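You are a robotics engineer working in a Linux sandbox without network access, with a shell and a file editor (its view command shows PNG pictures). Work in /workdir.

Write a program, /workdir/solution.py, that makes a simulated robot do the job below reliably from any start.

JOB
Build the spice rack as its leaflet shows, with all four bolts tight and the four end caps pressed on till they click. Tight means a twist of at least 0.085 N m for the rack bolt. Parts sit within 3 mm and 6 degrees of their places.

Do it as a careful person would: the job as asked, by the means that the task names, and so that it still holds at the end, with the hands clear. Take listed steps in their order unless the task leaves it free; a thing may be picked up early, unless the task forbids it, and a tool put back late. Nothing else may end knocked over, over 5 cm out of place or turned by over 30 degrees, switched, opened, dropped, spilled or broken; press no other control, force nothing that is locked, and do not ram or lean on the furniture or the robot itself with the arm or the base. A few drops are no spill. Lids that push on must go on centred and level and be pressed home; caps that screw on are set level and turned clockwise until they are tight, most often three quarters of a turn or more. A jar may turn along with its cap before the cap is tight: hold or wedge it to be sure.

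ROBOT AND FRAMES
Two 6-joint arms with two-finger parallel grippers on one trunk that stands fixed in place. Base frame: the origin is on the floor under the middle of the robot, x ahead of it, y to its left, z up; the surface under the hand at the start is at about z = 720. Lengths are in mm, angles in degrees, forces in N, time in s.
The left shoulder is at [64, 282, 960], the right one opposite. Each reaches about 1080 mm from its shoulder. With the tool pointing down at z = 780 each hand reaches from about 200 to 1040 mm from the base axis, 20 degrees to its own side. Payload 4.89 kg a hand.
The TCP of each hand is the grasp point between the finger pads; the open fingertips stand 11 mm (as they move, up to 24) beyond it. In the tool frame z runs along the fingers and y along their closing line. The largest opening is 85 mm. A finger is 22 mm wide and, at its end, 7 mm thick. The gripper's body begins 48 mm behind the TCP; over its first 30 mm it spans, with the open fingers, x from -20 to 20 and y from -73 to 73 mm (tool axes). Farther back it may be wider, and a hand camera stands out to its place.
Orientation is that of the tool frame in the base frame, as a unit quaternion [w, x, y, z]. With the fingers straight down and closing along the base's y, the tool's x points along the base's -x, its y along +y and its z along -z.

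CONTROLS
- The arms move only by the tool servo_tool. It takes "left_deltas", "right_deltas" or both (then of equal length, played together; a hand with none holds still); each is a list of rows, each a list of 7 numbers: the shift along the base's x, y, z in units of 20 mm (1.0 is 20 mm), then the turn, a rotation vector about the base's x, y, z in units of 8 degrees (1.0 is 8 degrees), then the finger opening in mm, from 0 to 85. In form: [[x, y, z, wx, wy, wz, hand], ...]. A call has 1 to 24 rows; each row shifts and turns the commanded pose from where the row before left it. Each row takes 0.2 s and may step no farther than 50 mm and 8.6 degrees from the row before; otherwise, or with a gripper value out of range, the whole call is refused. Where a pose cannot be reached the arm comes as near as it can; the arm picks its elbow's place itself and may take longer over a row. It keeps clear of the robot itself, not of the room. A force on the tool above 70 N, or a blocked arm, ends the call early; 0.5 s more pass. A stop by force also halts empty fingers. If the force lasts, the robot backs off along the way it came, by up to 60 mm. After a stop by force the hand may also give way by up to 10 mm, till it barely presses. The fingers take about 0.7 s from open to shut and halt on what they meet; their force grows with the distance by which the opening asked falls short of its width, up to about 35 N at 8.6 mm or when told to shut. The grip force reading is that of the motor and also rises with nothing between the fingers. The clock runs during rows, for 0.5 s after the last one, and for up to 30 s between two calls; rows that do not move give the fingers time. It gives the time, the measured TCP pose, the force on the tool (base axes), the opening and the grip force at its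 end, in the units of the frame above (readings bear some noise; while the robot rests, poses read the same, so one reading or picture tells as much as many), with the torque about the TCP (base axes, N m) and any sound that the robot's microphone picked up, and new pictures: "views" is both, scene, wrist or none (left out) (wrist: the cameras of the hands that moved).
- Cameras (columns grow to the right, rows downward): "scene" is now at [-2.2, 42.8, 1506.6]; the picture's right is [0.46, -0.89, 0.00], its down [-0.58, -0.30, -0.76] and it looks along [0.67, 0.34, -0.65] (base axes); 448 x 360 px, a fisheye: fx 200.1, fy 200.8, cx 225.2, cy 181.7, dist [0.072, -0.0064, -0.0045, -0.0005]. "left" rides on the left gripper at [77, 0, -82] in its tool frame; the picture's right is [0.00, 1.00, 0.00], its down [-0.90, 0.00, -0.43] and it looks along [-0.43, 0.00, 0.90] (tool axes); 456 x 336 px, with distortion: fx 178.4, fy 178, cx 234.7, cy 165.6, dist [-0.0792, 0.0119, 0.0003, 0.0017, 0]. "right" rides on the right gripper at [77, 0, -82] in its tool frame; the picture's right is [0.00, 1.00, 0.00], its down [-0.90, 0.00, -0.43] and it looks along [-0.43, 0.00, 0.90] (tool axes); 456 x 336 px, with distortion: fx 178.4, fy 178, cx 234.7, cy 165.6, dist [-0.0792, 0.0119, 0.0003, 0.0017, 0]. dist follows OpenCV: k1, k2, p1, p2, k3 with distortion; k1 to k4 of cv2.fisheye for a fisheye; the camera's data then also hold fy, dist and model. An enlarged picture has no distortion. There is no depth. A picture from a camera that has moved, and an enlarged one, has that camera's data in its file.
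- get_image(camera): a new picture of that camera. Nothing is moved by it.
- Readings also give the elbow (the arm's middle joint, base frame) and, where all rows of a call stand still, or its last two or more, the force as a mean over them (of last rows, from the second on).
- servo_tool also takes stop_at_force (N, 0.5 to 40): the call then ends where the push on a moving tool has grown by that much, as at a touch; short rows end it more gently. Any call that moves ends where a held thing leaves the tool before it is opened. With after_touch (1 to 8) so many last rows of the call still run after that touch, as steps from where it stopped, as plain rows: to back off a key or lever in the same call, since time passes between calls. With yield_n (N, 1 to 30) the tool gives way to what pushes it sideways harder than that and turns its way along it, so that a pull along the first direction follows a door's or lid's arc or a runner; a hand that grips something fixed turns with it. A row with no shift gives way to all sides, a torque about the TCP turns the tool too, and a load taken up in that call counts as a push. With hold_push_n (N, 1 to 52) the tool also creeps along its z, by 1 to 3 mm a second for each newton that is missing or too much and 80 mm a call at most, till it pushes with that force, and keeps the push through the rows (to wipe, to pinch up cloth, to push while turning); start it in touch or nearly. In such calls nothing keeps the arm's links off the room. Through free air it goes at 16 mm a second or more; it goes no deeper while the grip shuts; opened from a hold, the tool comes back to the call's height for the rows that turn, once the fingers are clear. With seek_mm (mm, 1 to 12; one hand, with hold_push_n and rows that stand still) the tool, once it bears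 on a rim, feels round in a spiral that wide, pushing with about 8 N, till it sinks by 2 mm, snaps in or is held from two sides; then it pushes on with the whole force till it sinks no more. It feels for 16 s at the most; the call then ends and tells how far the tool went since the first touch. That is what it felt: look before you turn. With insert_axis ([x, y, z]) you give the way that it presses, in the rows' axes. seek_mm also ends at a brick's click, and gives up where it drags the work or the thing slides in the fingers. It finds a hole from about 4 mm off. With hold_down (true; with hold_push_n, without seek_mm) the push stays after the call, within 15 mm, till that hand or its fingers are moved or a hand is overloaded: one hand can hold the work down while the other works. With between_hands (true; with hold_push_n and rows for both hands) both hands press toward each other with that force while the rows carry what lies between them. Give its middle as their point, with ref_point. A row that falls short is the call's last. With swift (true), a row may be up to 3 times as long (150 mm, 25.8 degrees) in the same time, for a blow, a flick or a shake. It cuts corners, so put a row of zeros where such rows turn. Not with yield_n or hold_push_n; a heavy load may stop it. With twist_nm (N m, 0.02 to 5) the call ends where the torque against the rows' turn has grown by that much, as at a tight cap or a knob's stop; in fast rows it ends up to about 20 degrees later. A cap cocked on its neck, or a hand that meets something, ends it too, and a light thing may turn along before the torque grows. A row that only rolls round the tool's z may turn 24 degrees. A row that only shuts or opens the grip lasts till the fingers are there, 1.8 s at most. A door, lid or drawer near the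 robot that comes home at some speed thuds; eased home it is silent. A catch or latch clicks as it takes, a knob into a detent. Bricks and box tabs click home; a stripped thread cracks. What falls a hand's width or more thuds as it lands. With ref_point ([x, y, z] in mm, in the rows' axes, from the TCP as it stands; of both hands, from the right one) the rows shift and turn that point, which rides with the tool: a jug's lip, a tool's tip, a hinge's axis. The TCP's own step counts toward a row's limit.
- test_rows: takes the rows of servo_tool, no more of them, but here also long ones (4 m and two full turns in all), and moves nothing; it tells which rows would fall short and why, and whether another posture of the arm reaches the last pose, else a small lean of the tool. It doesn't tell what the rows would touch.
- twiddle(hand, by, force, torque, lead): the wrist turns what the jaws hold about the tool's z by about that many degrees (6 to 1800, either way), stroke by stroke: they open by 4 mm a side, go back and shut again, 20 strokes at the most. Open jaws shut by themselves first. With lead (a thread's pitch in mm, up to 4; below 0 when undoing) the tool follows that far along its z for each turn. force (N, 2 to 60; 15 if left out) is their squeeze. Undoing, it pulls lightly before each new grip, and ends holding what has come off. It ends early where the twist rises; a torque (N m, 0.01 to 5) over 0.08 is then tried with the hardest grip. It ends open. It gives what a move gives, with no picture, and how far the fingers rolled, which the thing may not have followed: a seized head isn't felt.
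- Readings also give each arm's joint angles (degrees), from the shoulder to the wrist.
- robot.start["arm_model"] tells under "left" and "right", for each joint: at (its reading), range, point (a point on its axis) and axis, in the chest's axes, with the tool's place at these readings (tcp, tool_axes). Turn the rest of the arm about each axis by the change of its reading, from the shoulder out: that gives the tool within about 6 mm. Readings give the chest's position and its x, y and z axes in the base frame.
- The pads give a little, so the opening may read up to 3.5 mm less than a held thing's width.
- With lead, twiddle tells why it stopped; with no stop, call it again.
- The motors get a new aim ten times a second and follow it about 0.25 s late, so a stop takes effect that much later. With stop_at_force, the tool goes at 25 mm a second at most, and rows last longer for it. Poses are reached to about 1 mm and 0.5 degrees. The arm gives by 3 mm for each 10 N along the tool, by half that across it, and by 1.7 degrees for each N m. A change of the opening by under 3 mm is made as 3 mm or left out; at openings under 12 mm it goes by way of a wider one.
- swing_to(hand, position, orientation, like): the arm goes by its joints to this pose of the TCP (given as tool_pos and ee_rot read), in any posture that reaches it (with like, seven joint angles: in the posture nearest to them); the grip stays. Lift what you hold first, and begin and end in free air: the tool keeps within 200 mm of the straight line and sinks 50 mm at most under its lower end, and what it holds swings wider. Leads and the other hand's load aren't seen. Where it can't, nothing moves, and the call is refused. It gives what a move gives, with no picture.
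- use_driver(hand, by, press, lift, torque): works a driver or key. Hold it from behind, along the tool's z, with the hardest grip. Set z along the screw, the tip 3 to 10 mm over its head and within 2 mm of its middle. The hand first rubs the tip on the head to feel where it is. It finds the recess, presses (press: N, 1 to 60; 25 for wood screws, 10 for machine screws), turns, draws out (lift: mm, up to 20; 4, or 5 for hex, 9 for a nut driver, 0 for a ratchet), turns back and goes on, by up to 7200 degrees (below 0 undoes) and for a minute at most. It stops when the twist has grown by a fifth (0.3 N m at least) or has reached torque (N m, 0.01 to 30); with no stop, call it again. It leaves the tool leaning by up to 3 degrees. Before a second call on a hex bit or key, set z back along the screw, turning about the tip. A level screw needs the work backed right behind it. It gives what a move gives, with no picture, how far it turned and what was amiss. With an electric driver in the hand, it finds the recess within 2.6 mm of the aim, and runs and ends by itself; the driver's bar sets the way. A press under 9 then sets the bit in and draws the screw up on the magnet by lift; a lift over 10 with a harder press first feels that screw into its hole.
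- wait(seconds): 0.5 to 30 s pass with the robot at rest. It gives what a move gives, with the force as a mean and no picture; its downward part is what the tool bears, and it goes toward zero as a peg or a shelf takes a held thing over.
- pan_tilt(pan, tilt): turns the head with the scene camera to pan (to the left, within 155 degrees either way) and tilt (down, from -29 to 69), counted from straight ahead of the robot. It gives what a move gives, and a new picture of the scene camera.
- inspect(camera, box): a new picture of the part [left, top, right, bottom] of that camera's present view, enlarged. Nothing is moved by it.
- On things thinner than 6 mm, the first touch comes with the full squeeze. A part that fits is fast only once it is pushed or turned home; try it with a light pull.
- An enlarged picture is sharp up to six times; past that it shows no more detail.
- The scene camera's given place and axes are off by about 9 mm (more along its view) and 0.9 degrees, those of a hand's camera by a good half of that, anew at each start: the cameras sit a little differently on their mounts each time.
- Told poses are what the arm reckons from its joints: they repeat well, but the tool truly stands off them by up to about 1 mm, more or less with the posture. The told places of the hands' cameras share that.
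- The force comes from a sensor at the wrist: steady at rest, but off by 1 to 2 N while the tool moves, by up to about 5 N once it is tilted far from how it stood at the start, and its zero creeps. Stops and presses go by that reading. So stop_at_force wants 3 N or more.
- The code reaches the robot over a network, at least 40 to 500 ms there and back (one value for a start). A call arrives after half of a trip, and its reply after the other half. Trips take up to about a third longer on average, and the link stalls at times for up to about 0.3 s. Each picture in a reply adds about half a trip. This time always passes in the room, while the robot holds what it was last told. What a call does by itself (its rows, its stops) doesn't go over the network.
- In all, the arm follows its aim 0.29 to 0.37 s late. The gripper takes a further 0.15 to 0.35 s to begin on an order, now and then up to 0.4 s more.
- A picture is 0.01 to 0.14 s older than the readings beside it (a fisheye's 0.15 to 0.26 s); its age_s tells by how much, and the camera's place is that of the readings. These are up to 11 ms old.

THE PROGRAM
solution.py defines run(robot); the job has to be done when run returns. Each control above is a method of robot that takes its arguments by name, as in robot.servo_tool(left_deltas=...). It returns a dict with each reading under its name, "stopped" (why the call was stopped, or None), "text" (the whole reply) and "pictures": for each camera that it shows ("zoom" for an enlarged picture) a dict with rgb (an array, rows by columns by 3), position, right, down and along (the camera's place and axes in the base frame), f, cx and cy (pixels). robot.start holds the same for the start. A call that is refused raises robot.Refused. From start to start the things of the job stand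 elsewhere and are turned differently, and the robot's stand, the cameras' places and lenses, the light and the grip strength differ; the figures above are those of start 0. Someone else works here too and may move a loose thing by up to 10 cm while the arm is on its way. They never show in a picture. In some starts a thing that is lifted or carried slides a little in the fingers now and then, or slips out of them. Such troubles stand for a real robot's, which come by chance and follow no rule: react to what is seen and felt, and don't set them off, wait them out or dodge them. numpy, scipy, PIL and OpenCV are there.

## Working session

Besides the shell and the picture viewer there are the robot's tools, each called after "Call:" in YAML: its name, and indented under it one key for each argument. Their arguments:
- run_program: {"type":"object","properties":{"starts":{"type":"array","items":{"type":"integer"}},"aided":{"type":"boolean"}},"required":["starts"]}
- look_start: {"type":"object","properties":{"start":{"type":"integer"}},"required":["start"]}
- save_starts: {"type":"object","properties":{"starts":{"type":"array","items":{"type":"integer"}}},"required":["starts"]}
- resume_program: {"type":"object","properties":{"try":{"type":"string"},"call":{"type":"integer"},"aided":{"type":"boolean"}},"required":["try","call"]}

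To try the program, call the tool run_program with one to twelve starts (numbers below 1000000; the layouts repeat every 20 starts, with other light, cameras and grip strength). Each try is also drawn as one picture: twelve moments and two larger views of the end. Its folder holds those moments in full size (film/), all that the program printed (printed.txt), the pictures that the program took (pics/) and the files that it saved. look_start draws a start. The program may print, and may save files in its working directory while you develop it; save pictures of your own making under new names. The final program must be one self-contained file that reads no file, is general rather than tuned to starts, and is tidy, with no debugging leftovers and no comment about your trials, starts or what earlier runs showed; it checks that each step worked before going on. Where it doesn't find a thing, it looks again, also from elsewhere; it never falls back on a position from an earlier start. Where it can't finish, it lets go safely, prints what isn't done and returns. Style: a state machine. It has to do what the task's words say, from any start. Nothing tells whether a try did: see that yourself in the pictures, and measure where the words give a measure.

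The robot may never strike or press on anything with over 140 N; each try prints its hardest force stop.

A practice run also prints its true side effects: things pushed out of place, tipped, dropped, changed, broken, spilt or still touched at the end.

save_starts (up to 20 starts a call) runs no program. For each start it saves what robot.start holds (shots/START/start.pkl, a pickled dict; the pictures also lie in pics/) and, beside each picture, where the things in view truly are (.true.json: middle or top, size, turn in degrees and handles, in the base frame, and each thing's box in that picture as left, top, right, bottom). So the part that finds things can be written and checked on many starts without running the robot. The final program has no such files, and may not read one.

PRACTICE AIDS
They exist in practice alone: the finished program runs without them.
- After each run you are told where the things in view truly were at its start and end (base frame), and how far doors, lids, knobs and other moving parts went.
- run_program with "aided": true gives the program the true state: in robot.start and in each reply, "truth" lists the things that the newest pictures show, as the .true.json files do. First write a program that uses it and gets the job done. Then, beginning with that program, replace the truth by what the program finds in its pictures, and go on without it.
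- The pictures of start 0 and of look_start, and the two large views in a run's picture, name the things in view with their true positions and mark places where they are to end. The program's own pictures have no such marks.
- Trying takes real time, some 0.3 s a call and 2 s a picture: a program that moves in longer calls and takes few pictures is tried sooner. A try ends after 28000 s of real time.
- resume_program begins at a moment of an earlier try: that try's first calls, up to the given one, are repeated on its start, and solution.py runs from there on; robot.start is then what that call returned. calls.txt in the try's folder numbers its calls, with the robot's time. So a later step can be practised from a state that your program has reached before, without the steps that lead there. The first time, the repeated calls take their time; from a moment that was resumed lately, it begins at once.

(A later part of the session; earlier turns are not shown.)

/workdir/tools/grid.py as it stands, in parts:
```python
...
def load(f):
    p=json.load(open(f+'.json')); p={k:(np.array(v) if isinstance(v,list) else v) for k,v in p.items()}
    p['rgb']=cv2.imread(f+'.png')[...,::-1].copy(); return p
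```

Call:
run_program:
  starts: [160,164,165,166,168,169,172,173,174,175,177,178]
  aided: false

```text
start 160: the program ran to its end; ended at 1648 s after 586 calls; force stops 0; side effects: none; picture: runs/054_start160/film.png
truly, at the start (base frame, mm): bamboo slat middle [545.0, 375.0, 748.0], turned -90.0 degrees; bamboo slat middle [581.0, 375.0, 748.0], turned -90.0 degrees; bamboo slat middle [617.0, 375.0, 748.0], turned -90.0 degrees; bamboo slat middle [653.0, 375.0, 748.0], turned -90.0 degrees; bamboo slat middle [689.0, 375.0, 748.0], turned -90.0 degrees; side frame middle [782.0, 430.0, 815.0], turned -90.0 degrees; guard rod middle [690.0, -120.0, 754.0], turned 0.0 degrees; side frame middle [782.0, 340.0, 815.0], turned -90.0 degrees; guard rod middle [690.0, -160.0, 754.0], turned 0.0 degrees; upper shelf middle [570.0, 80.0, 755.0], turned -90.0 degrees; rack bolt middle [550.0, -285.0, 749.0], turned -90.0 degrees; end cap middle [555.0, -222.0, 748.0], turned -90.0 degrees; rack bolt middle [585.0, -285.0, 749.0], turned -90.0 degrees; end cap middle [603.0, -222.0, 748.0], turned -90.0 degrees; rack bolt middle [620.0, -285.0, 749.0], turned -90.0 degrees; end cap middle [651.0, -222.0, 748.0], turned -90.0 degrees
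truly, at the end (base frame, mm): bamboo slat middle [744.0, 80.0, 755.0], turned -90.0 degrees; bamboo slat middle [710.0, 80.0, 755.0], turned -90.0 degrees; bamboo slat middle [676.0, 81.0, 755.0], turned -90.0 degrees; bamboo slat middle [727.0, 80.0, 880.0], turned -90.0 degrees; bamboo slat middle [693.0, 80.0, 880.0], turned -90.0 degrees; side frame middle [710.0, 215.0, 823.0], turned -90.0 degrees; guard rod middle [660.0, 80.0, 891.0], turned 90.0 degrees; side frame middle [709.0, -55.0, 823.0], turned -90.0 degrees; guard rod middle [760.0, 80.0, 891.0], turned 90.0 degrees; upper shelf middle [710.0, 80.0, 871.0], turned -90.0 degrees; rack bolt middle [727.0, -55.0, 865.0], turned -116.0 degrees; end cap middle [759.0, -55.0, 906.0], turned -90.0 degrees; rack bolt middle [691.0, -55.0, 865.0], turned -119.0 degrees; end cap middle [659.0, -55.0, 906.0], turned -90.0 degrees
bolt tightened to 0.14 N m
bolt tightened to 0.17 N m
bolt tightened to 0.13 N m
bolt tightened to 0.13 N m
the spice rack is built

start 164: the program ran to its end; ended at 2089 s after 745 calls; force stops 0; side effects: none; picture: runs/054_start164/film.png
truly, at the start (base frame, mm): bamboo slat middle [545.0, 275.0, 748.0], turned -90.0 degrees; bamboo slat middle [581.0, 275.0, 748.0], turned -90.0 degrees; bamboo slat middle [617.0, 275.0, 748.0], turned -90.0 degrees; bamboo slat middle [653.0, 275.0, 748.0], turned -90.0 degrees; bamboo slat middle [689.0, 275.0, 748.0], turned -90.0 degrees; side frame middle [782.0, 330.0, 815.0], turned -90.0 degrees; guard rod middle [690.0, -220.0, 754.0], turned 0.0 degrees; side frame middle [782.0, 240.0, 815.0], turned -90.0 degrees; guard rod middle [690.0, -260.0, 754.0], turned 0.0 degrees; upper shelf middle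 [570.0, -20.0, 755.0], turned -90.0 degrees; rack bolt middle [550.0, -385.0, 749.0], turned -90.0 degrees; end cap middle [555.0, -322.0, 748.0], turned -90.0 degrees; rack bolt middle [585.0, -385.0, 749.0], turned -90.0 degrees; end cap middle [603.0, -322.0, 748.0], turned -90.0 degrees; end cap middle [651.0, -322.0, 748.0], turned -90.0 degrees; end cap middle [699.0, -322.0, 748.0], turned -90.0 degrees
truly, at the end (base frame, mm): bamboo slat middle [745.0, -20.0, 755.0], turned -90.0 degrees; bamboo slat middle [711.0, -20.0, 755.0], turned -90.0 degrees; bamboo slat middle [676.0, -19.0, 755.0], turned -90.0 degrees; bamboo slat middle [728.0, -20.0, 880.0], turned -90.0 degrees; bamboo slat middle [695.0, -20.0, 880.0], turned -90.0 degrees; side frame middle [710.0, -154.0, 823.0], turned -90.0 degrees; guard rod middle [661.0, -19.0, 891.0], turned 90.0 degrees; side frame middle [711.0, 115.0, 823.0], turned -90.0 degrees; guard rod middle [761.0, -19.0, 891.0], turned 90.0 degrees; upper shelf middle [711.0, -20.0, 871.0], turned -90.0 degrees; rack bolt middle [729.0, 115.0, 865.0], turned -112.0 degrees; end cap middle [761.0, 115.0, 906.0], turned -90.0 degrees; rack bolt middle [693.0, 115.0, 865.0], turned -116.0 degrees; end cap middle [661.0, 115.0, 906.0], turned -90.0 degrees; rack bolt middle [728.0, -154.0, 865.0], turned -120.0 degrees; end cap middle [760.0, -154.0, 906.0], turned -90.0 degrees
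trouble with the bolt: the part left the fingers
bolt tightened to 0.18 N m
bolt tightened to 0.18 N m
bolt tightened to 0.18 N m
bolt tightened to 0.17 N m
trouble with the guard rod: the part left the fingers
the spice rack is built

start 165: the program ran to its end; ended at 1789 s after 646 calls; force stops 0; side effects: none; picture: runs/054_start165/film.png
truly, at the start (base frame, mm): bamboo slat middle [595.0, 325.0, 748.0], turned -90.0 degrees; bamboo slat middle [631.0, 325.0, 748.0], turned -90.0 degrees; bamboo slat middle [667.0, 325.0, 748.0], turned -90.0 degrees; bamboo slat middle [703.0, 325.0, 748.0], turned -90.0 degrees; bamboo slat middle [739.0, 325.0, 748.0], turned -90.0 degrees; side frame middle [832.0, 380.0, 815.0], turned -90.0 degrees; guard rod middle [740.0, -170.0, 754.0], turned 0.0 degrees; side frame middle [832.0, 290.0, 815.0], turned -90.0 degrees; guard rod middle [740.0, -210.0, 754.0], turned 0.0 degrees; upper shelf middle [620.0, 30.0, 755.0], turned -90.0 degrees; rack bolt middle [600.0, -335.0, 749.0], turned -90.0 degrees; end cap middle [605.0, -272.0, 748.0], turned -90.0 degrees; end cap middle [653.0, -272.0, 748.0], turned -90.0 degrees; end cap middle [701.0, -272.0, 748.0], turned -90.0 degrees; end cap middle [749.0, -272.0, 748.0], turned -90.0 degrees; red hex key middle [830.0, -305.0, 787.0], turned 0.0 degrees
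truly, at the end (base frame, mm): bamboo slat middle [794.0, 30.0, 755.0], turned -90.0 degrees; bamboo slat middle [760.0, 30.0, 755.0], turned -90.0 degrees; bamboo slat middle [726.0, 30.0, 755.0], turned -90.0 degrees; bamboo slat middle [777.0, 30.0, 880.0], turned -90.0 degrees; bamboo slat middle [743.0, 30.0, 880.0], turned -90.0 degrees; side frame middle [760.0, 165.0, 823.0], turned -90.0 degrees; guard rod middle [710.0, 30.0, 891.0], turned 90.0 degrees; side frame middle [759.0, -105.0, 823.0], turned -90.0 degrees; guard rod middle [810.0, 31.0, 891.0], turned 90.0 degrees; upper shelf middle [761.0, 30.0, 871.0], turned -90.0 degrees; rack bolt middle [778.0, 165.0, 865.0], turned -25.0 degrees; end cap middle [810.0, 165.0, 906.0], turned -90.0 degrees; end cap middle [710.0, 165.0, 906.0], turned -90.0 degrees; rack bolt middle [777.0, -105.0, 865.0], turned -118.0 degrees; end cap middle [809.0, -105.0, 906.0], turned -90.0 degrees; rack bolt middle [741.0, -104.0, 865.0], turned -122.0 degrees
bolt tightened to 0.13 N m
bolt tightened to 0.12 N m
bolt tightened to 0.11 N m
bolt tightened to 0.11 N m
the spice rack is built

start 166: the program ran to its end; ended at 1991 s after 618 calls; force stops 0; side effects: none; picture: runs/054_start166/film.png
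truly, at the start (base frame, mm): bamboo slat middle [445.0, 425.0, 748.0], turned -90.0 degrees; bamboo slat middle [481.0, 425.0, 748.0], turned -90.0 degrees; bamboo slat middle [517.0, 425.0, 748.0], turned -90.0 degrees; bamboo slat middle [553.0, 425.0, 748.0], turned -90.0 degrees; bamboo slat middle [589.0, 425.0, 748.0], turned -90.0 degrees; side frame middle [682.0, 480.0, 815.0], turned -90.0 degrees; guard rod middle [590.0, -70.0, 754.0], turned 0.0 degrees; side frame middle [682.0, 390.0, 815.0], turned -90.0 degrees; guard rod middle [590.0, -110.0, 754.0], turned 0.0 degrees; upper shelf middle [470.0, 130.0, 755.0], turned -90.0 degrees; rack bolt middle [450.0, -235.0, 749.0], turned -90.0 degrees; end cap middle [455.0, -172.0, 748.0], turned -90.0 degrees; end cap middle [503.0, -172.0, 748.0], turned -90.0 degrees; end cap middle [551.0, -172.0, 748.0], turned -90.0 degrees; end cap middle [599.0, -172.0, 748.0], turned -90.0 degrees; red hex key middle [680.0, -205.0, 787.0], turned 0.0 degrees
truly, at the end (base frame, mm): bamboo slat middle [645.0, 130.0, 755.0], turned -90.0 degrees; bamboo slat middle [610.0, 130.0, 755.0], turned -89.0 degrees; bamboo slat middle [576.0, 129.0, 755.0], turned -89.0 degrees; bamboo slat middle [627.0, 129.0, 880.0], turned -89.0 degrees; bamboo slat middle [593.0, 129.0, 880.0], turned -89.0 degrees; side frame middle [609.0, 264.0, 823.0], turned -90.0 degrees; guard rod middle [560.0, 129.0, 891.0], turned 90.0 degrees; side frame middle [611.0, -5.0, 823.0], turned -90.0 degrees; guard rod middle [660.0, 129.0, 891.0], turned 91.0 degrees; upper shelf middle [610.0, 129.0, 871.0], turned -90.0 degrees; rack bolt middle [629.0, -5.0, 865.0], turned -99.0 degrees; rack bolt middle [593.0, -5.0, 865.0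], turned -117.0 degrees
bolt tightened to 0.12 N m
trouble with the bolt: the fingers came off the bolt's head
bolt tightened to 0.09 N m
bolt tightened to 0.15 N m
bolt tightened to 0.15 N m
the spice rack is built

start 168: the program ran to its end; ended at 1909 s after 619 calls; force stops 0; side effects: none; picture: runs/054_start168/film.png
truly, at the start (base frame, mm): bamboo slat middle [495.0, 375.0, 748.0], turned -90.0 degrees; bamboo slat middle [531.0, 375.0, 748.0], turned -90.0 degrees; bamboo slat middle [567.0, 375.0, 748.0], turned -90.0 degrees; bamboo slat middle [603.0, 375.0, 748.0], turned -90.0 degrees; bamboo slat middle [639.0, 375.0, 748.0], turned -90.0 degrees; side frame middle [732.0, 430.0, 815.0], turned -90.0 degrees; guard rod middle [640.0, -120.0, 754.0], turned 0.0 degrees; side frame middle [732.0, 340.0, 815.0], turned -90.0 degrees; guard rod middle [640.0, -160.0, 754.0], turned 0.0 degrees; upper shelf middle [520.0, 80.0, 755.0], turned -90.0 degrees; end cap middle [505.0, -222.0, 748.0], turned -90.0 degrees; end cap middle [553.0, -222.0, 748.0], turned -90.0 degrees; end cap middle [601.0, -222.0, 748.0], turned -90.0 degrees; end cap middle [649.0, -222.0, 748.0], turned -90.0 degrees; red hex key middle [730.0, -255.0, 787.0], turned 0.0 degrees; spice rack base middle [660.0, 80.0, 750.0], turned -90.0 degrees
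truly, at the end (base frame, mm): bamboo slat middle [694.0, 80.0, 755.0], turned -90.0 degrees; bamboo slat middle [661.0, 80.0, 755.0], turned -90.0 degrees; bamboo slat middle [625.0, 80.0, 755.0], turned -90.0 degrees; bamboo slat middle [677.0, 79.0, 880.0], turned -90.0 degrees; bamboo slat middle [643.0, 79.0, 880.0], turned -90.0 degrees; side frame middle [661.0, 215.0, 823.0], turned -90.0 degrees; guard rod middle [610.0, 80.0, 891.0], turned 90.0 degrees; side frame middle [659.0, -55.0, 823.0], turned -90.0 degrees; guard rod middle [710.0, 79.0, 891.0], turned 90.0 degrees; upper shelf middle [660.0, 79.0, 871.0], turned -90.0 degrees; end cap middle [711.0, 215.0, 906.0], turned -90.0 degrees; end cap middle [611.0, 215.0, 906.0], turned -90.0 degrees; rack bolt middle [677.0, -55.0, 865.0], turned -123.0 degrees; end cap middle [709.0, -55.0, 906.0], turned -90.0 degrees; rack bolt middle [641.0, -54.0, 865.0], turned -131.0 degrees; end cap middle [609.0, -54.0, 906.0], turned -90.0 degrees
bolt tightened to 0.14 N m
bolt tightened to 0.14 N m
bolt tightened to 0.13 N m
bolt tightened to 0.15 N m
the spice rack is built

start 169: the program ran to its end; ended at 2396 s after 903 calls; force stops 0; side effects: none; picture: runs/054_start169/film.png
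truly, at the start (base frame, mm): bamboo slat middle [645.0, 225.0, 748.0], turned -90.0 degrees; bamboo slat middle [681.0, 225.0, 748.0], turned -90.0 degrees; bamboo slat middle [717.0, 225.0, 748.0], turned -90.0 degrees; bamboo slat middle [753.0, 225.0, 748.0], turned -90.0 degrees; bamboo slat middle [789.0, 225.0, 748.0], turned -90.0 degrees; side frame middle [882.0, 280.0, 815.0], turned -90.0 degrees; guard rod middle [790.0, -270.0, 754.0], turned 0.0 degrees; side frame middle [882.0, 190.0, 815.0], turned -90.0 degrees; guard rod middle [790.0, -310.0, 754.0], turned 0.0 degrees; upper shelf middle [670.0, -70.0, 755.0], turned -90.0 degrees; end cap middle [655.0, -372.0, 748.0], turned -90.0 degrees; rack bolt middle [685.0, -435.0, 749.0], turned -90.0 degrees; end cap middle [703.0, -372.0, 748.0], turned -90.0 degrees; rack bolt middle [720.0, -435.0, 749.0], turned -90.0 degrees; end cap middle [751.0, -372.0, 748.0], turned -90.0 degrees; rack bolt middle [755.0, -435.0, 749.0], turned -90.0 degrees
truly, at the end (base frame, mm): bamboo slat middle [844.0, -71.0, 755.0], turned -90.0 degrees; bamboo slat middle [810.0, -70.0, 755.0], turned 90.0 degrees; bamboo slat middle [776.0, -70.0, 755.0], turned -90.0 degrees; bamboo slat middle [827.0, -71.0, 880.0], turned -90.0 degrees; bamboo slat middle [793.0, -71.0, 880.0], turned 90.0 degrees; side frame middle [809.0, -205.0, 823.0], turned -90.0 degrees; guard rod middle [760.0, -70.0, 891.0], turned 90.0 degrees; side frame middle [810.0, 64.0, 823.0], turned -90.0 degrees; guard rod middle [860.0, -70.0, 891.0], turned 90.0 degrees; upper shelf middle [810.0, -71.0, 871.0], turned -90.0 degrees; end cap middle [860.0, 64.0, 906.0], turned -90.0 degrees; rack bolt middle [792.0, 64.0, 865.0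], turned -125.0 degrees; end cap middle [760.0, 64.0, 906.0], turned -90.0 degrees; rack bolt middle [827.0, -205.0, 865.0], turned -120.0 degrees; end cap middle [859.0, -205.0, 906.0], turned -90.0 degrees; rack bolt middle [791.0, -205.0, 865.0], turned -144.0 degrees
trouble with the upper shelf: the upper shelf does not go into its place
trouble with the upper shelf: the upper shelf does not go into its place
trouble with the bolt: the part left the fingers
trouble with the bolt: the bolt is not felt
bolt tightened to 0.13 N m
trouble with the bolt: the fingers came off the bolt's head
trouble with the bolt: the bolt is not tight
bolt tightened to 0.18 N m
bolt tightened to 0.15 N m
bolt tightened to 0.16 N m
the spice rack is built

start 172: the program ran to its end; ended at 1715 s after 610 calls; force stops 0; side effects: none; picture: runs/054_start172/film.png
truly, at the start (base frame, mm): bamboo slat middle [545.0, 325.0, 748.0], turned -90.0 degrees; bamboo slat middle [581.0, 325.0, 748.0], turned -90.0 degrees; bamboo slat middle [617.0, 325.0, 748.0], turned -90.0 degrees; bamboo slat middle [653.0, 325.0, 748.0], turned -90.0 degrees; bamboo slat middle [689.0, 325.0, 748.0], turned -90.0 degrees; side frame middle [782.0, 380.0, 815.0], turned -90.0 degrees; guard rod middle [690.0, -170.0, 754.0], turned 0.0 degrees; side frame middle [782.0, 290.0, 815.0], turned -90.0 degrees; guard rod middle [690.0, -210.0, 754.0], turned 0.0 degrees; upper shelf middle [570.0, 30.0, 755.0], turned -90.0 degrees; end cap middle [555.0, -272.0, 748.0], turned -90.0 degrees; end cap middle [603.0, -272.0, 748.0], turned -90.0 degrees; end cap middle [651.0, -272.0, 748.0], turned -90.0 degrees; end cap middle [699.0, -272.0, 748.0], turned -90.0 degrees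; red hex key middle [780.0, -305.0, 787.0], turned 0.0 degrees; spice rack base middle [710.0, 30.0, 750.0], turned -90.0 degrees
truly, at the end (base frame, mm): bamboo slat middle [744.0, 29.0, 755.0], turned -90.0 degrees; bamboo slat middle [710.0, 29.0, 755.0], turned -90.0 degrees; bamboo slat middle [676.0, 30.0, 755.0], turned -90.0 degrees; bamboo slat middle [725.0, 29.0, 880.0], turned -90.0 degrees; bamboo slat middle [692.0, 29.0, 880.0], turned -90.0 degrees; side frame middle [709.0, -105.0, 823.0], turned -90.0 degrees; guard rod middle [659.0, 30.0, 891.0], turned 90.0 degrees; side frame middle [710.0, 165.0, 823.0], turned -90.0 degrees; guard rod middle [759.0, 30.0, 891.0], turned 90.0 degrees; upper shelf middle [709.0, 29.0, 871.0], turned -90.0 degrees; rack bolt middle [727.0, -106.0, 865.0], turned -119.0 degrees; end cap middle [759.0, -106.0, 906.0], turned -90.0 degrees; rack bolt middle [691.0, -105.0, 865.0], turned -129.0 degrees; end cap middle [659.0, -105.0, 906.0], turned -90.0 degrees
bolt tightened to 0.15 N m
bolt tightened to 0.15 N m
bolt tightened to 0.13 N m
bolt tightened to 0.14 N m
the spice rack is built

start 173: the program ran to its end; ended at 1878 s after 606 calls; force stops 0; side effects: none; picture: runs/054_start173/film.png
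truly, at the start (base frame, mm): bamboo slat middle [645.0, 375.0, 748.0], turned -90.0 degrees; bamboo slat middle [681.0, 375.0, 748.0], turned -90.0 degrees; bamboo slat middle [717.0, 375.0, 748.0], turned -90.0 degrees; bamboo slat middle [753.0, 375.0, 748.0], turned -90.0 degrees; bamboo slat middle [789.0, 375.0, 748.0], turned -90.0 degrees; side frame middle [882.0, 430.0, 815.0], turned -90.0 degrees; guard rod middle [790.0, -120.0, 754.0], turned 0.0 degrees; side frame middle [882.0, 340.0, 815.0], turned -90.0 degrees; guard rod middle [790.0, -160.0, 754.0], turned 0.0 degrees; upper shelf middle [670.0, 80.0, 755.0], turned -90.0 degrees; end cap middle [655.0, -222.0, 748.0], turned -90.0 degrees; rack bolt middle [685.0, -285.0, 749.0], turned -90.0 degrees; end cap middle [703.0, -222.0, 748.0], turned -90.0 degrees; rack bolt middle [720.0, -285.0, 749.0], turned -90.0 degrees; end cap middle [751.0, -222.0, 748.0], turned -90.0 degrees; end cap middle [799.0, -222.0, 748.0], turned -90.0 degrees
truly, at the end (base frame, mm): bamboo slat middle [844.0, 79.0, 755.0], turned -90.0 degrees; bamboo slat middle [810.0, 80.0, 755.0], turned -90.0 degrees; bamboo slat middle [776.0, 80.0, 755.0], turned -90.0 degrees; bamboo slat middle [826.0, 80.0, 880.0], turned -90.0 degrees; bamboo slat middle [793.0, 81.0, 880.0], turned -90.0 degrees; side frame middle [810.0, 214.0, 823.0], turned -90.0 degrees; guard rod middle [759.0, 80.0, 891.0], turned 90.0 degrees; side frame middle [809.0, -55.0, 823.0], turned -90.0 degrees; guard rod middle [860.0, 79.0, 891.0], turned -90.0 degrees; upper shelf middle [810.0, 80.0, 871.0], turned -90.0 degrees; end cap middle [860.0, 214.0, 906.0], turned -90.0 degrees; rack bolt middle [792.0, 214.0, 865.0], turned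 -73.0 degrees; end cap middle [760.0, 214.0, 906.0], turned -90.0 degrees; rack bolt middle [827.0, -55.0, 865.0], turned -120.0 degrees; end cap middle [859.0, -55.0, 906.0], turned -90.0 degrees; rack bolt middle [791.0, -55.0, 865.0], turned -125.0 degrees
trouble with the slat: the side frame is not seen
bolt tightened to 0.18 N m
bolt tightened to 0.16 N m
bolt tightened to 0.18 N m
bolt tightened to 0.22 N m
the spice rack is built

start 174: the program ran to its end; ended at 1928 s after 645 calls; force stops 0; side effects: none; picture: runs/054_start174/film.png
truly, at the start (base frame, mm): bamboo slat middle [545.0, 425.0, 748.0], turned -90.0 degrees; bamboo slat middle [581.0, 425.0, 748.0], turned -90.0 degrees; bamboo slat middle [617.0, 425.0, 748.0], turned -90.0 degrees; bamboo slat middle [653.0, 425.0, 748.0], turned -90.0 degrees; bamboo slat middle [689.0, 425.0, 748.0], turned -90.0 degrees; side frame middle [782.0, 480.0, 815.0], turned -90.0 degrees; guard rod middle [690.0, -70.0, 754.0], turned 0.0 degrees; side frame middle [782.0, 390.0, 815.0], turned -90.0 degrees; guard rod middle [690.0, -110.0, 754.0], turned 0.0 degrees; upper shelf middle [570.0, 130.0, 755.0], turned -90.0 degrees; rack bolt middle [550.0, -235.0, 749.0], turned -90.0 degrees; end cap middle [555.0, -172.0, 748.0], turned -90.0 degrees; rack bolt middle [585.0, -235.0, 749.0], turned -90.0 degrees; end cap middle [603.0, -172.0, 748.0], turned -90.0 degrees; rack bolt middle [620.0, -235.0, 749.0], turned -90.0 degrees; end cap middle [651.0, -172.0, 748.0], turned -90.0 degrees
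truly, at the end (base frame, mm): bamboo slat middle [744.0, 129.0, 755.0], turned -90.0 degrees; bamboo slat middle [710.0, 129.0, 755.0], turned -90.0 degrees; bamboo slat middle [676.0, 130.0, 755.0], turned -90.0 degrees; bamboo slat middle [728.0, 130.0, 880.0], turned -90.0 degrees; bamboo slat middle [693.0, 130.0, 880.0], turned -90.0 degrees; side frame middle [711.0, 264.0, 823.0], turned -90.0 degrees; guard rod middle [659.0, 130.0, 891.0], turned 90.0 degrees; side frame middle [709.0, -5.0, 823.0], turned -90.0 degrees; guard rod middle [760.0, 129.0, 891.0], turned 90.0 degrees; upper shelf middle [710.0, 130.0, 871.0], turned -90.0 degrees; rack bolt middle [729.0, 264.0, 865.0], turned -116.0 degrees; end cap middle [761.0, 264.0, 906.0], turned -90.0 degrees; rack bolt middle [693.0, 264.0, 865.0], turned -141.0 degrees; end cap middle [661.0, 265.0, 906.0], turned -91.0 degrees; rack bolt middle [727.0, -5.0, 865.0], turned -130.0 degrees; end cap middle [759.0, -5.0, 906.0], turned -90.0 degrees
bolt tightened to 0.18 N m
bolt tightened to 0.16 N m
bolt tightened to 0.13 N m
bolt tightened to 0.18 N m
trouble with the guard rod: the guard rod does not go into its place
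the spice rack is built

start 175: the program ran to its end; ended at 1723 s after 600 calls; force stops 0; side effects: none; picture: runs/054_start175/film.png
truly, at the start (base frame, mm): bamboo slat middle [595.0, 375.0, 748.0], turned -90.0 degrees; bamboo slat middle [631.0, 375.0, 748.0], turned -90.0 degrees; bamboo slat middle [667.0, 375.0, 748.0], turned -90.0 degrees; bamboo slat middle [703.0, 375.0, 748.0], turned -90.0 degrees; bamboo slat middle [739.0, 375.0, 748.0], turned -90.0 degrees; side frame middle [832.0, 430.0, 815.0], turned -90.0 degrees; guard rod middle [740.0, -120.0, 754.0], turned 0.0 degrees; side frame middle [832.0, 340.0, 815.0], turned -90.0 degrees; guard rod middle [740.0, -160.0, 754.0], turned 0.0 degrees; upper shelf middle [620.0, 80.0, 755.0], turned -90.0 degrees; rack bolt middle [600.0, -285.0, 749.0], turned -90.0 degrees; end cap middle [605.0, -222.0, 748.0], turned -90.0 degrees; rack bolt middle [635.0, -285.0, 749.0], turned -90.0 degrees; end cap middle [653.0, -222.0, 748.0], turned -90.0 degrees; rack bolt middle [670.0, -285.0, 749.0], turned -90.0 degrees; end cap middle [701.0, -222.0, 748.0], turned -90.0 degrees
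truly, at the end (base frame, mm): bamboo slat middle [794.0, 80.0, 755.0], turned -90.0 degrees; bamboo slat middle [760.0, 80.0, 755.0], turned -90.0 degrees; bamboo slat middle [725.0, 79.0, 755.0], turned -90.0 degrees; bamboo slat middle [778.0, 79.0, 880.0], turned -90.0 degrees; bamboo slat middle [744.0, 79.0, 880.0], turned -90.0 degrees; side frame middle [760.0, 215.0, 823.0], turned -90.0 degrees; guard rod middle [710.0, 80.0, 891.0], turned 90.0 degrees; side frame middle [760.0, -55.0, 823.0], turned -90.0 degrees; guard rod middle [810.0, 80.0, 891.0], turned 90.0 degrees; upper shelf middle [761.0, 79.0, 871.0], turned -90.0 degrees; rack bolt middle [778.0, 214.0, 865.0], turned -114.0 degrees; end cap middle [810.0, 214.0, 906.0], turned -90.0 degrees; rack bolt middle [742.0, 215.0, 865.0], turned -90.0 degrees; end cap middle [710.0, 215.0, 906.0], turned -90.0 degrees; rack bolt middle [778.0, -55.0, 865.0], turned -143.0 degrees; end cap middle [810.0, -55.0, 906.0], turned -90.0 degrees
bolt tightened to 0.19 N m
bolt tightened to 0.19 N m
bolt tightened to 0.18 N m
bolt tightened to 0.13 N m
the spice rack is built

start 177: the program ran to its end; ended at 1739 s after 628 calls; force stops 0; side effects: none; picture: runs/054_start177/film.png
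truly, at the start (base frame, mm): bamboo slat middle [495.0, 275.0, 748.0], turned -90.0 degrees; bamboo slat middle [531.0, 275.0, 748.0], turned -90.0 degrees; bamboo slat middle [567.0, 275.0, 748.0], turned -90.0 degrees; bamboo slat middle [603.0, 275.0, 748.0], turned -90.0 degrees; bamboo slat middle [639.0, 275.0, 748.0], turned -90.0 degrees; side frame middle [732.0, 330.0, 815.0], turned -90.0 degrees; guard rod middle [640.0, -220.0, 754.0], turned 0.0 degrees; side frame middle [732.0, 240.0, 815.0], turned -90.0 degrees; guard rod middle [640.0, -260.0, 754.0], turned 0.0 degrees; upper shelf middle [520.0, -20.0, 755.0], turned -90.0 degrees; rack bolt middle [500.0, -385.0, 749.0], turned -90.0 degrees; end cap middle [505.0, -322.0, 748.0], turned -90.0 degrees; rack bolt middle [535.0, -385.0, 749.0], turned -90.0 degrees; end cap middle [553.0, -322.0, 748.0], turned -90.0 degrees; rack bolt middle [570.0, -385.0, 749.0], turned -90.0 degrees; end cap middle [601.0, -322.0, 748.0], turned -90.0 degrees
truly, at the end (base frame, mm): bamboo slat middle [694.0, -20.0, 755.0], turned -90.0 degrees; bamboo slat middle [660.0, -20.0, 755.0], turned -90.0 degrees; bamboo slat middle [626.0, -20.0, 755.0], turned -90.0 degrees; bamboo slat middle [678.0, -19.0, 880.0], turned -90.0 degrees; bamboo slat middle [643.0, -19.0, 880.0], turned -90.0 degrees; side frame middle [659.0, -154.0, 823.0], turned -90.0 degrees; guard rod middle [609.0, -20.0, 891.0], turned 90.0 degrees; side frame middle [660.0, 115.0, 823.0], turned -90.0 degrees; guard rod middle [710.0, -20.0, 891.0], turned 90.0 degrees; upper shelf middle [660.0, -19.0, 871.0], turned -90.0 degrees; rack bolt middle [678.0, 115.0, 865.0], turned -115.0 degrees; end cap middle [710.0, 115.0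, 906.0], turned -90.0 degrees; rack bolt middle [642.0, 115.0, 865.0], turned -118.0 degrees; end cap middle [610.0, 115.0, 906.0], turned -90.0 degrees; rack bolt middle [677.0, -155.0, 865.0], turned -125.0 degrees; end cap middle [709.0, -155.0, 906.0], turned -90.0 degrees
bolt tightened to 0.13 N m
bolt tightened to 0.14 N m
bolt tightened to 0.14 N m
bolt tightened to 0.10 N m
the spice rack is built

start 178: the program ran to its end; ended at 2264 s after 752 calls; force stops 0; side effects: none; picture: runs/054_start178/film.png
truly, at the start (base frame, mm): bamboo slat middle [645.0, 275.0, 748.0], turned -90.0 degrees; bamboo slat middle [681.0, 275.0, 748.0], turned -90.0 degrees; bamboo slat middle [717.0, 275.0, 748.0], turned -90.0 degrees; bamboo slat middle [753.0, 275.0, 748.0], turned -90.0 degrees; bamboo slat middle [789.0, 275.0, 748.0], turned -90.0 degrees; side frame middle [882.0, 330.0, 815.0], turned -90.0 degrees; guard rod middle [790.0, -220.0, 754.0], turned 0.0 degrees; side frame middle [882.0, 240.0, 815.0], turned -90.0 degrees; guard rod middle [790.0, -260.0, 754.0], turned 0.0 degrees; upper shelf middle [670.0, -20.0, 755.0], turned -90.0 degrees; end cap middle [655.0, -322.0, 748.0], turned -90.0 degrees; end cap middle [703.0, -322.0, 748.0], turned -90.0 degrees; end cap middle [751.0, -322.0, 748.0], turned -90.0 degrees; rack bolt middle [755.0, -385.0, 749.0], turned -90.0 degrees; end cap middle [799.0, -322.0, 748.0], turned -90.0 degrees; red hex key middle [880.0, -355.0, 787.0], turned 0.0 degrees
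truly, at the end (base frame, mm): bamboo slat middle [845.0, -21.0, 755.0], turned 90.0 degrees; bamboo slat middle [810.0, -19.0, 755.0], turned -90.0 degrees; bamboo slat middle [776.0, -19.0, 755.0], turned -90.0 degrees; bamboo slat middle [828.0, -20.0, 880.0], turned 90.0 degrees; bamboo slat middle [794.0, -19.0, 880.0], turned -90.0 degrees; side frame middle [810.0, -155.0, 823.0], turned -90.0 degrees; guard rod middle [760.0, -20.0, 891.0], turned 90.0 degrees; side frame middle [810.0, 115.0, 823.0], turned -90.0 degrees; guard rod middle [860.0, -20.0, 891.0], turned 90.0 degrees; upper shelf middle [810.0, -20.0, 871.0], turned -90.0 degrees; end cap middle [860.0, 115.0, 906.0], turned -90.0 degrees; end cap middle [760.0, 115.0, 906.0], turned -90.0 degrees; rack bolt middle [828.0, -155.0, 865.0], turned -117.0 degrees; end cap middle [860.0, -155.0, 906.0], turned -91.0 degrees; rack bolt middle [792.0, -155.0, 865.0], turned -117.0 degrees; end cap middle [760.0, -155.0, 906.0], turned -91.0 degrees
bolt tightened to 0.15 N m
bolt tightened to 0.19 N m
bolt tightened to 0.18 N m
bolt tightened to 0.19 N m
trouble with the end cap: the part left the fingers
trouble with the end cap: the part left the fingers
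the spice rack is built
```

```bash
cd /workdir && cmp solution.py runs/054_start160/solution.py && echo same && python3 - <<'E'
import json,glob,os,numpy as np
for s in (166,175):
    print(s)
    calls=[l.split() for l in open(f'runs/054_start{s}/calls.txt')]
    first=min(int(c[0]) for c in calls if c[-1]=='twiddle')
    ins=[int(c[0]) for c in calls if c[-1] in('inspect','pan_tilt','get_image')]
    fs=sorted(f for f in glob.glob(f'runs/054_start{s}/pics/*.json') if 'true' not in f)[3:]
    for n,f in zip(ins,fs):
        if first-105<n<first:
            d=json.load(open(f)); r=d['right']
            print('  ',n,np.round(d['position']),'yaw %.0f'%(np.degrees(np.arctan2(r[1],r[0]))-90))
    print([ (c[0],c[1]) for c in calls if c[-1]=='twiddle'])
from PIL import Image, ImageDraw
ds=sorted(glob.glob('/workdir/runs/054_start*'))
W,H=456,336
M=Image.new('RGB',(4*W,3*H))
for k,d in enumerate(ds):
    im=Image.open(sorted(glob.glob(d+'/film/*.png'))[-1]).convert('RGB')
    w,h=im.size
    im=im.crop((w//2-114,h//2-100,w//2+114,h//2+68)).resize((W,H),Image.LANCZOS)
    ImageDraw.Draw(im).text((4,4),d[-3:],fill=(255,0,0))
    M.paste(im,(k%4*W,k//4*H))
M.save('/tmp/m2.png')
E
```

```text
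same
166
   181 [ 592.  220. 1022.] yaw 0
   183 [ 432. -235.  893.] yaw 0
   191 [ 549.  263. 1009.] yaw 0
   201 [ 611.  264. 1039.] yaw 0
   203 [ 592.  219. 1022.] yaw 0
   205 [ 593.   39. 1022.] yaw 0
   207 [ 468. -236.  892.] yaw 0
   213 [ 514.  263. 1008.] yaw 0
   221 [ 574.  264. 1040.] yaw 0
   224 [ 594.   40. 1022.] yaw 0
   226 [ 590.  216. 1021.] yaw 1
   228 [ 505. -235.  893.] yaw 0
   237 [ 553.   -6. 1010.] yaw 1
   247 [ 610.   -6. 1040.] yaw -0
   249 [ 592.   39. 1022.] yaw -0
   251 [ 588.  216. 1022.] yaw 0
   253 [ 537. -237.  893.] yaw 0
   263 [ 514.   -7. 1010.] yaw 0
   273 [ 575.   -6. 1041.] yaw 0
   276 [ 591.  218. 1021.] yaw 0
   278 [ 592.   38. 1022.] yaw 0
   280 [ 610.  263. 1040.] yaw 0
[('284', '642.9'), ('285', '705.3'), ('287', '741.0'), ('311', '846.7'), ('312', '898.7'), ('314', '983.9'), ('316', '1017.4'), ('331', '1117.0'), ('373', '1265.0'), ('374', '1326.2'), ('376', '1361.9'), ('400', '1467.8'), ('402', '1530.6'), ('404', '1566.6')]
175
   190 [ 743.  171. 1022.] yaw -0
   192 [ 744.   -9. 1022.] yaw -0
   194 [ 574. -274.  890.] yaw -0
   203 [ 700.  217. 1010.] yaw -0
   211 [ 761.  216. 1040.] yaw 0
   213 [ 742.  171. 1022.] yaw 0
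   215 [ 743.   -8. 1021.] yaw 0
   217 [ 602. -268.  889.] yaw -0
   226 [ 660.  216. 1006.] yaw 0
   234 [ 724.  216. 1040.] yaw 0
   237 [ 743.   -9. 1023.] yaw 1
   239 [ 712.  148. 1014.] yaw 1
   241 [ 652. -285.  893.] yaw -0
   249 [ 700.  -54. 1011.] yaw 0
   258 [ 761.  -55. 1041.] yaw -0
   260 [ 743.  -10. 1023.] yaw -0
   262 [ 712.  147. 1014.] yaw 1
   264 [ 687. -286.  894.] yaw 0
   271 [ 665.  -56. 1010.] yaw -0
   279 [ 726.  -55. 1041.] yaw -0
   282 [ 741.  170. 1022.] yaw 1
   284 [ 742.  -11. 1022.] yaw 1
   286 [ 759.  215. 1041.] yaw 0
[('290', '612.7'), ('292', '675.3'), ('294', '711.2'), ('312', '802.5'), ('313', '864.7'), ('314', '899.7'), ('335', '1002.4'), ('337', '1064.6'), ('339', '1101.3'), ('365', '1206.3'), ('367', '1269.5'), ('368', '1304.2')]
```

View /tmp/m2.png

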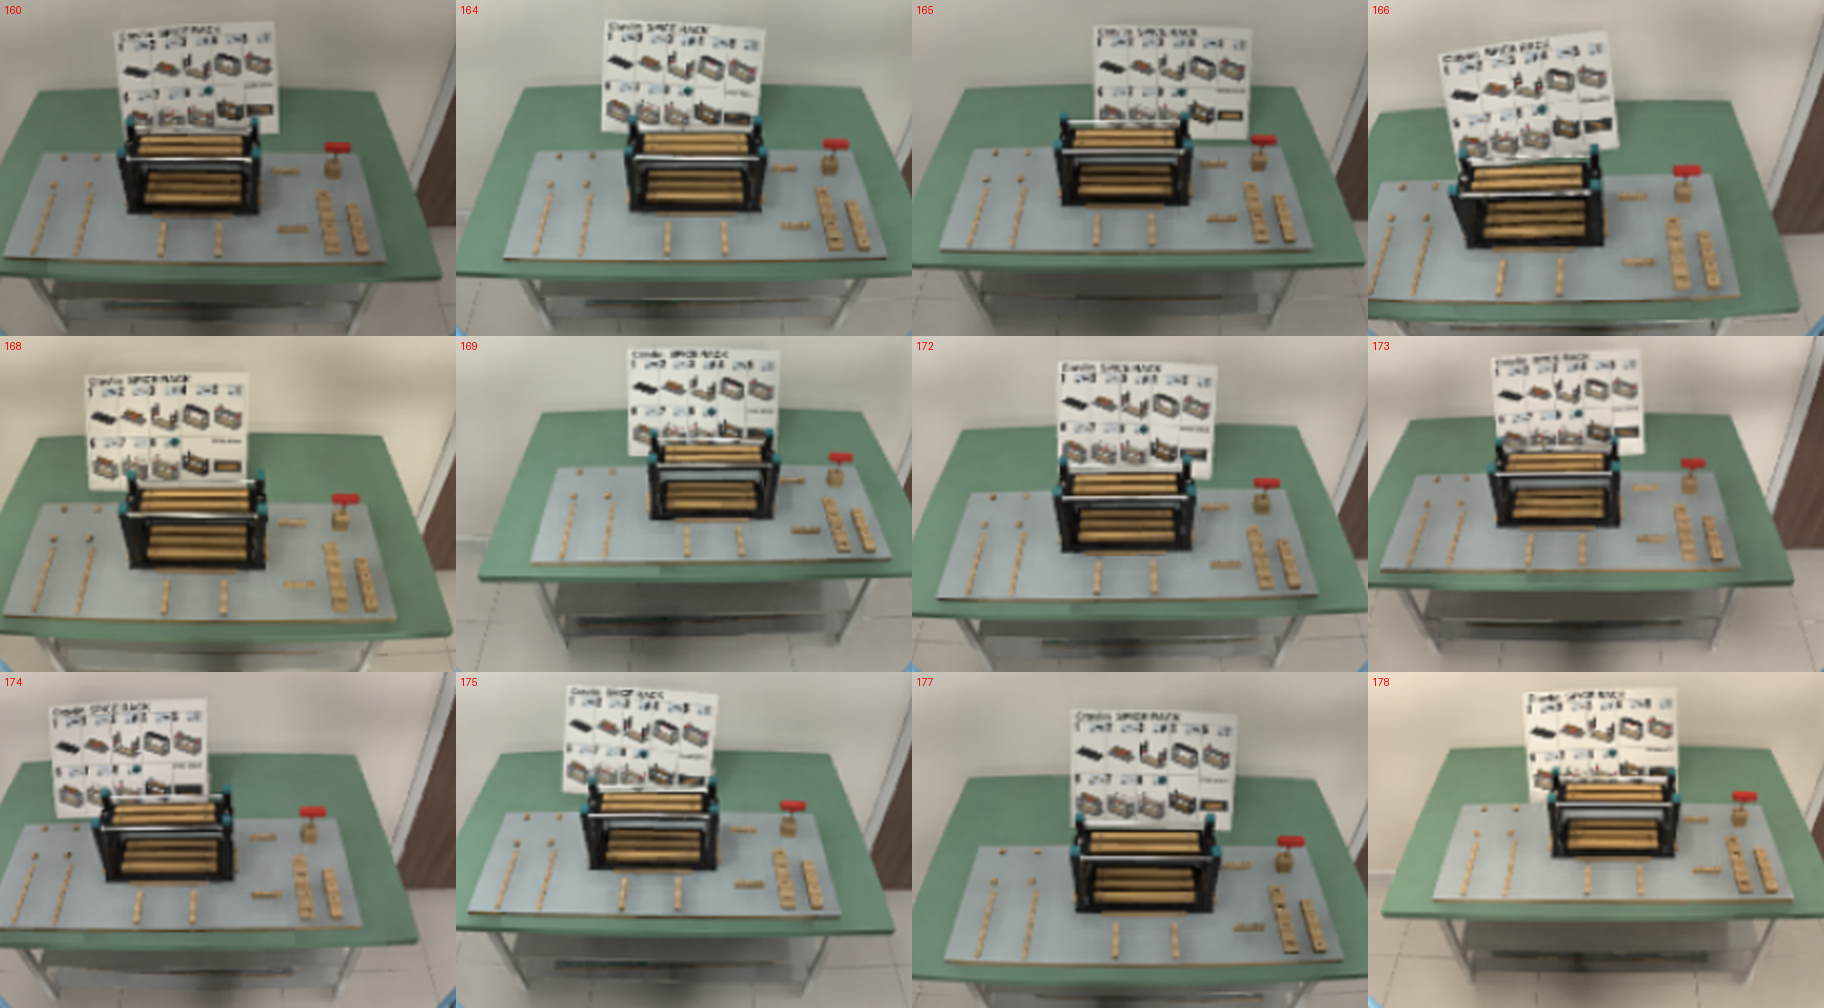

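```bash
cd /workdir && for d in runs/*; do s=${d##*start}; case $((s%20)) in 5|6|13|15) if [ -f $d/log.txt ] && grep -q "JOB fit bolt" $d/log.txt; then echo "== $d layout $((s%20))"; grep -A8 "JOB fit bolt" $d/log.txt | grep -E "JOB fit bolt|plan " | cut -c1-75 | head -8; fi;; esac; done | head -70; cmp solution.py old/solution_054.py && python3 -c "import solution; print('final file ok')"
```

```text
== runs/024_start5 layout 5
 356 #185 JOB fit bolt [ 18.  135.  144.6]
 373 #192   plan left y-45 t6 s23 y-0 t6 s168
 399 #206 JOB fit bolt [-18.  135.  144.6]
 417 #213   plan right y0 t6 s375 y15 t6 s32
 448 #231 JOB fit bolt [  18.  -135.   144.6]
 457 #237   plan right y0 t0 s312 y0 t0 s119
 486 #255 JOB fit bolt [ -18.  -135.   144.6]
 496 #261   plan right y0 t0 s277 y0 t0 s152
== runs/024_start6 layout 6
 320 #181 JOB fit bolt [ 18.  135.  144.6]
 335 #188   plan left y-0 t0 s164 y-0 t0 s311
 366 #208 JOB fit bolt [-18.  135.  144.6]
 374 #214   plan left y-0 t0 s145 y0 t0 s345
 398 #229 JOB fit bolt [  18.  -135.   144.6]
 406 #235   plan left y-0 t0 s126 y-0 t0 s195
 434 #254 JOB fit bolt [ -18.  -135.   144.6]
 442 #260   plan left y-0 t0 s105 y0 t0 s222
== runs/026_start13 layout 13
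 327 #176 JOB fit bolt [ 18.  135.  144.6] attempt 1
 335 #182   plan left o18 c0 y-15 t6 s28 y0 t6 s137 cpu 7
 359 #196 JOB fit bolt [-18.  135.  144.6] attempt 1
 367 #202   plan left o18 c0 y-45 t9 s22 y0 t9 s184 cpu 7
 400 #222 JOB fit bolt [  18.  -135.   144.6] attempt 1
 416 #229   plan right o18 c0 y-0 t0 s253 y0 t0 s54 cpu 8
 445 #247 JOB fit bolt [ -18.  -135.   144.6] attempt 1
 453 #253   plan right o18 c0 y-0 t0 s218 y0 t0 s86 cpu 8
== runs/030_start46 layout 6
 374 #188 JOB fit bolt [ 18.  135.  144.6] attempt 1
 384 #194   plan left o18 c0 y-0 t0 s163 y-0 t0 s309 cpu 8
 418 #213 JOB fit bolt [-18.  135.  144.6] attempt 1
 427 #219   plan left o18 c0 y-0 t0 s145 y0 t0 s342 cpu 9
 451 #231 JOB fit bolt [  18.  -135.   144.6] attempt 1
 468 #238   plan right o18 c0 y-0 t0 s435 y-0 t0 s199 cpu 9
 497 #254 JOB fit bolt [ -18.  -135.   144.6] attempt 1
 507 #260   plan right o18 c0 y-0 t0 s402 y-0 t0 s227 cpu 9
== runs/031_start25 layout 5
 367 #183 JOB fit bolt [ 18.  135.  144.6] attempt 1
 384 #190   plan left o18 c0 y-45 t6 s22 y-0 t6 s168 cpu 9
 405 #199 JOB fit bolt [ 18.  135.  144.6] attempt 2
 536 #260 JOB fit bolt [ 18.  135.  144.6] attempt 3
 551 #266   plan right o18 c0 y-0 t12 s400 y30 t12 s33 cpu 42
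 582 #283 JOB fit bolt [-18.  135.  144.6] attempt 1
 592 #289   plan right o18 c0 y-0 t6 s339 y15 t6 s32 cpu 42
 609 #297 JOB fit bolt [-18.  135.  144.6] attempt 2
== runs/033_start13 layout 13
 403 #217 JOB fit bolt [ 18.  135.  144.6] attempt 1
 411 #223   plan left o18 c0 y-15 t6 s28 y0 t6 s138 cpu 20
 428 #232 JOB fit bolt [ 18.  135.  144.6] attempt 3
 613 #349 JOB fit bolt [ 18.  135.  144.6] attempt 5
 630 #357   plan left o18 c0 y-45 t9 s22 y-0 t9 s151 cpu 28
 660 #374 JOB fit bolt [-18.  135.  144.6] attempt 1
 668 #380   plan left o18 c0 y-45 t15 s23 y0 t15 s212 cpu 29
 684 #387 JOB fit bolt [-18.  135.  144.6] attempt 3
== runs/033_start5 layout 5
 428 #213 JOB fit bolt [ 18.  135.  144.6] attempt 1
 446 #220   plan left o18 c0 y-45 t6 s23 y-0 t6 s169 cpu 21
 467 #231 JOB fit bolt [ 18.  135.  144.6] attempt 3
 509 #253 JOB fit bolt [ 18.  135.  144.6] attempt 4
 527 #259   plan left o18 c0 y-47 t6 s28 y0 t6 s169 cpu 24
 558 #275 JOB fit bolt [-18.  135.  144.6] attempt 1
 576 #282   plan right o18 c0 y-0 t6 s375 y15 t6 s32 cpu 25
 592 #290 JOB fit bolt [-18.  135.  144.6] attempt 3
== runs/034_start6 layout 6
 419 #223 JOB fit bolt [ 18.  135.  144.6] attempt 1
 427 #229   plan left o18 c0 y0 t0 s164 y-0 t0 s311 cpu 20
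 442 #236 JOB fit bolt [ 18.  135.  144.6] attempt 3
 568 #325 JOB fit bolt [ 18.  135.  144.6] attempt 4
 568 #325   plan right o18 c55 y-60 t20 s252 y-60 t20 s192 rest 1 [490.04 1
 590 #331 JOB fit bolt [ 18.  135.  144.6] attempt 6
final file ok
```

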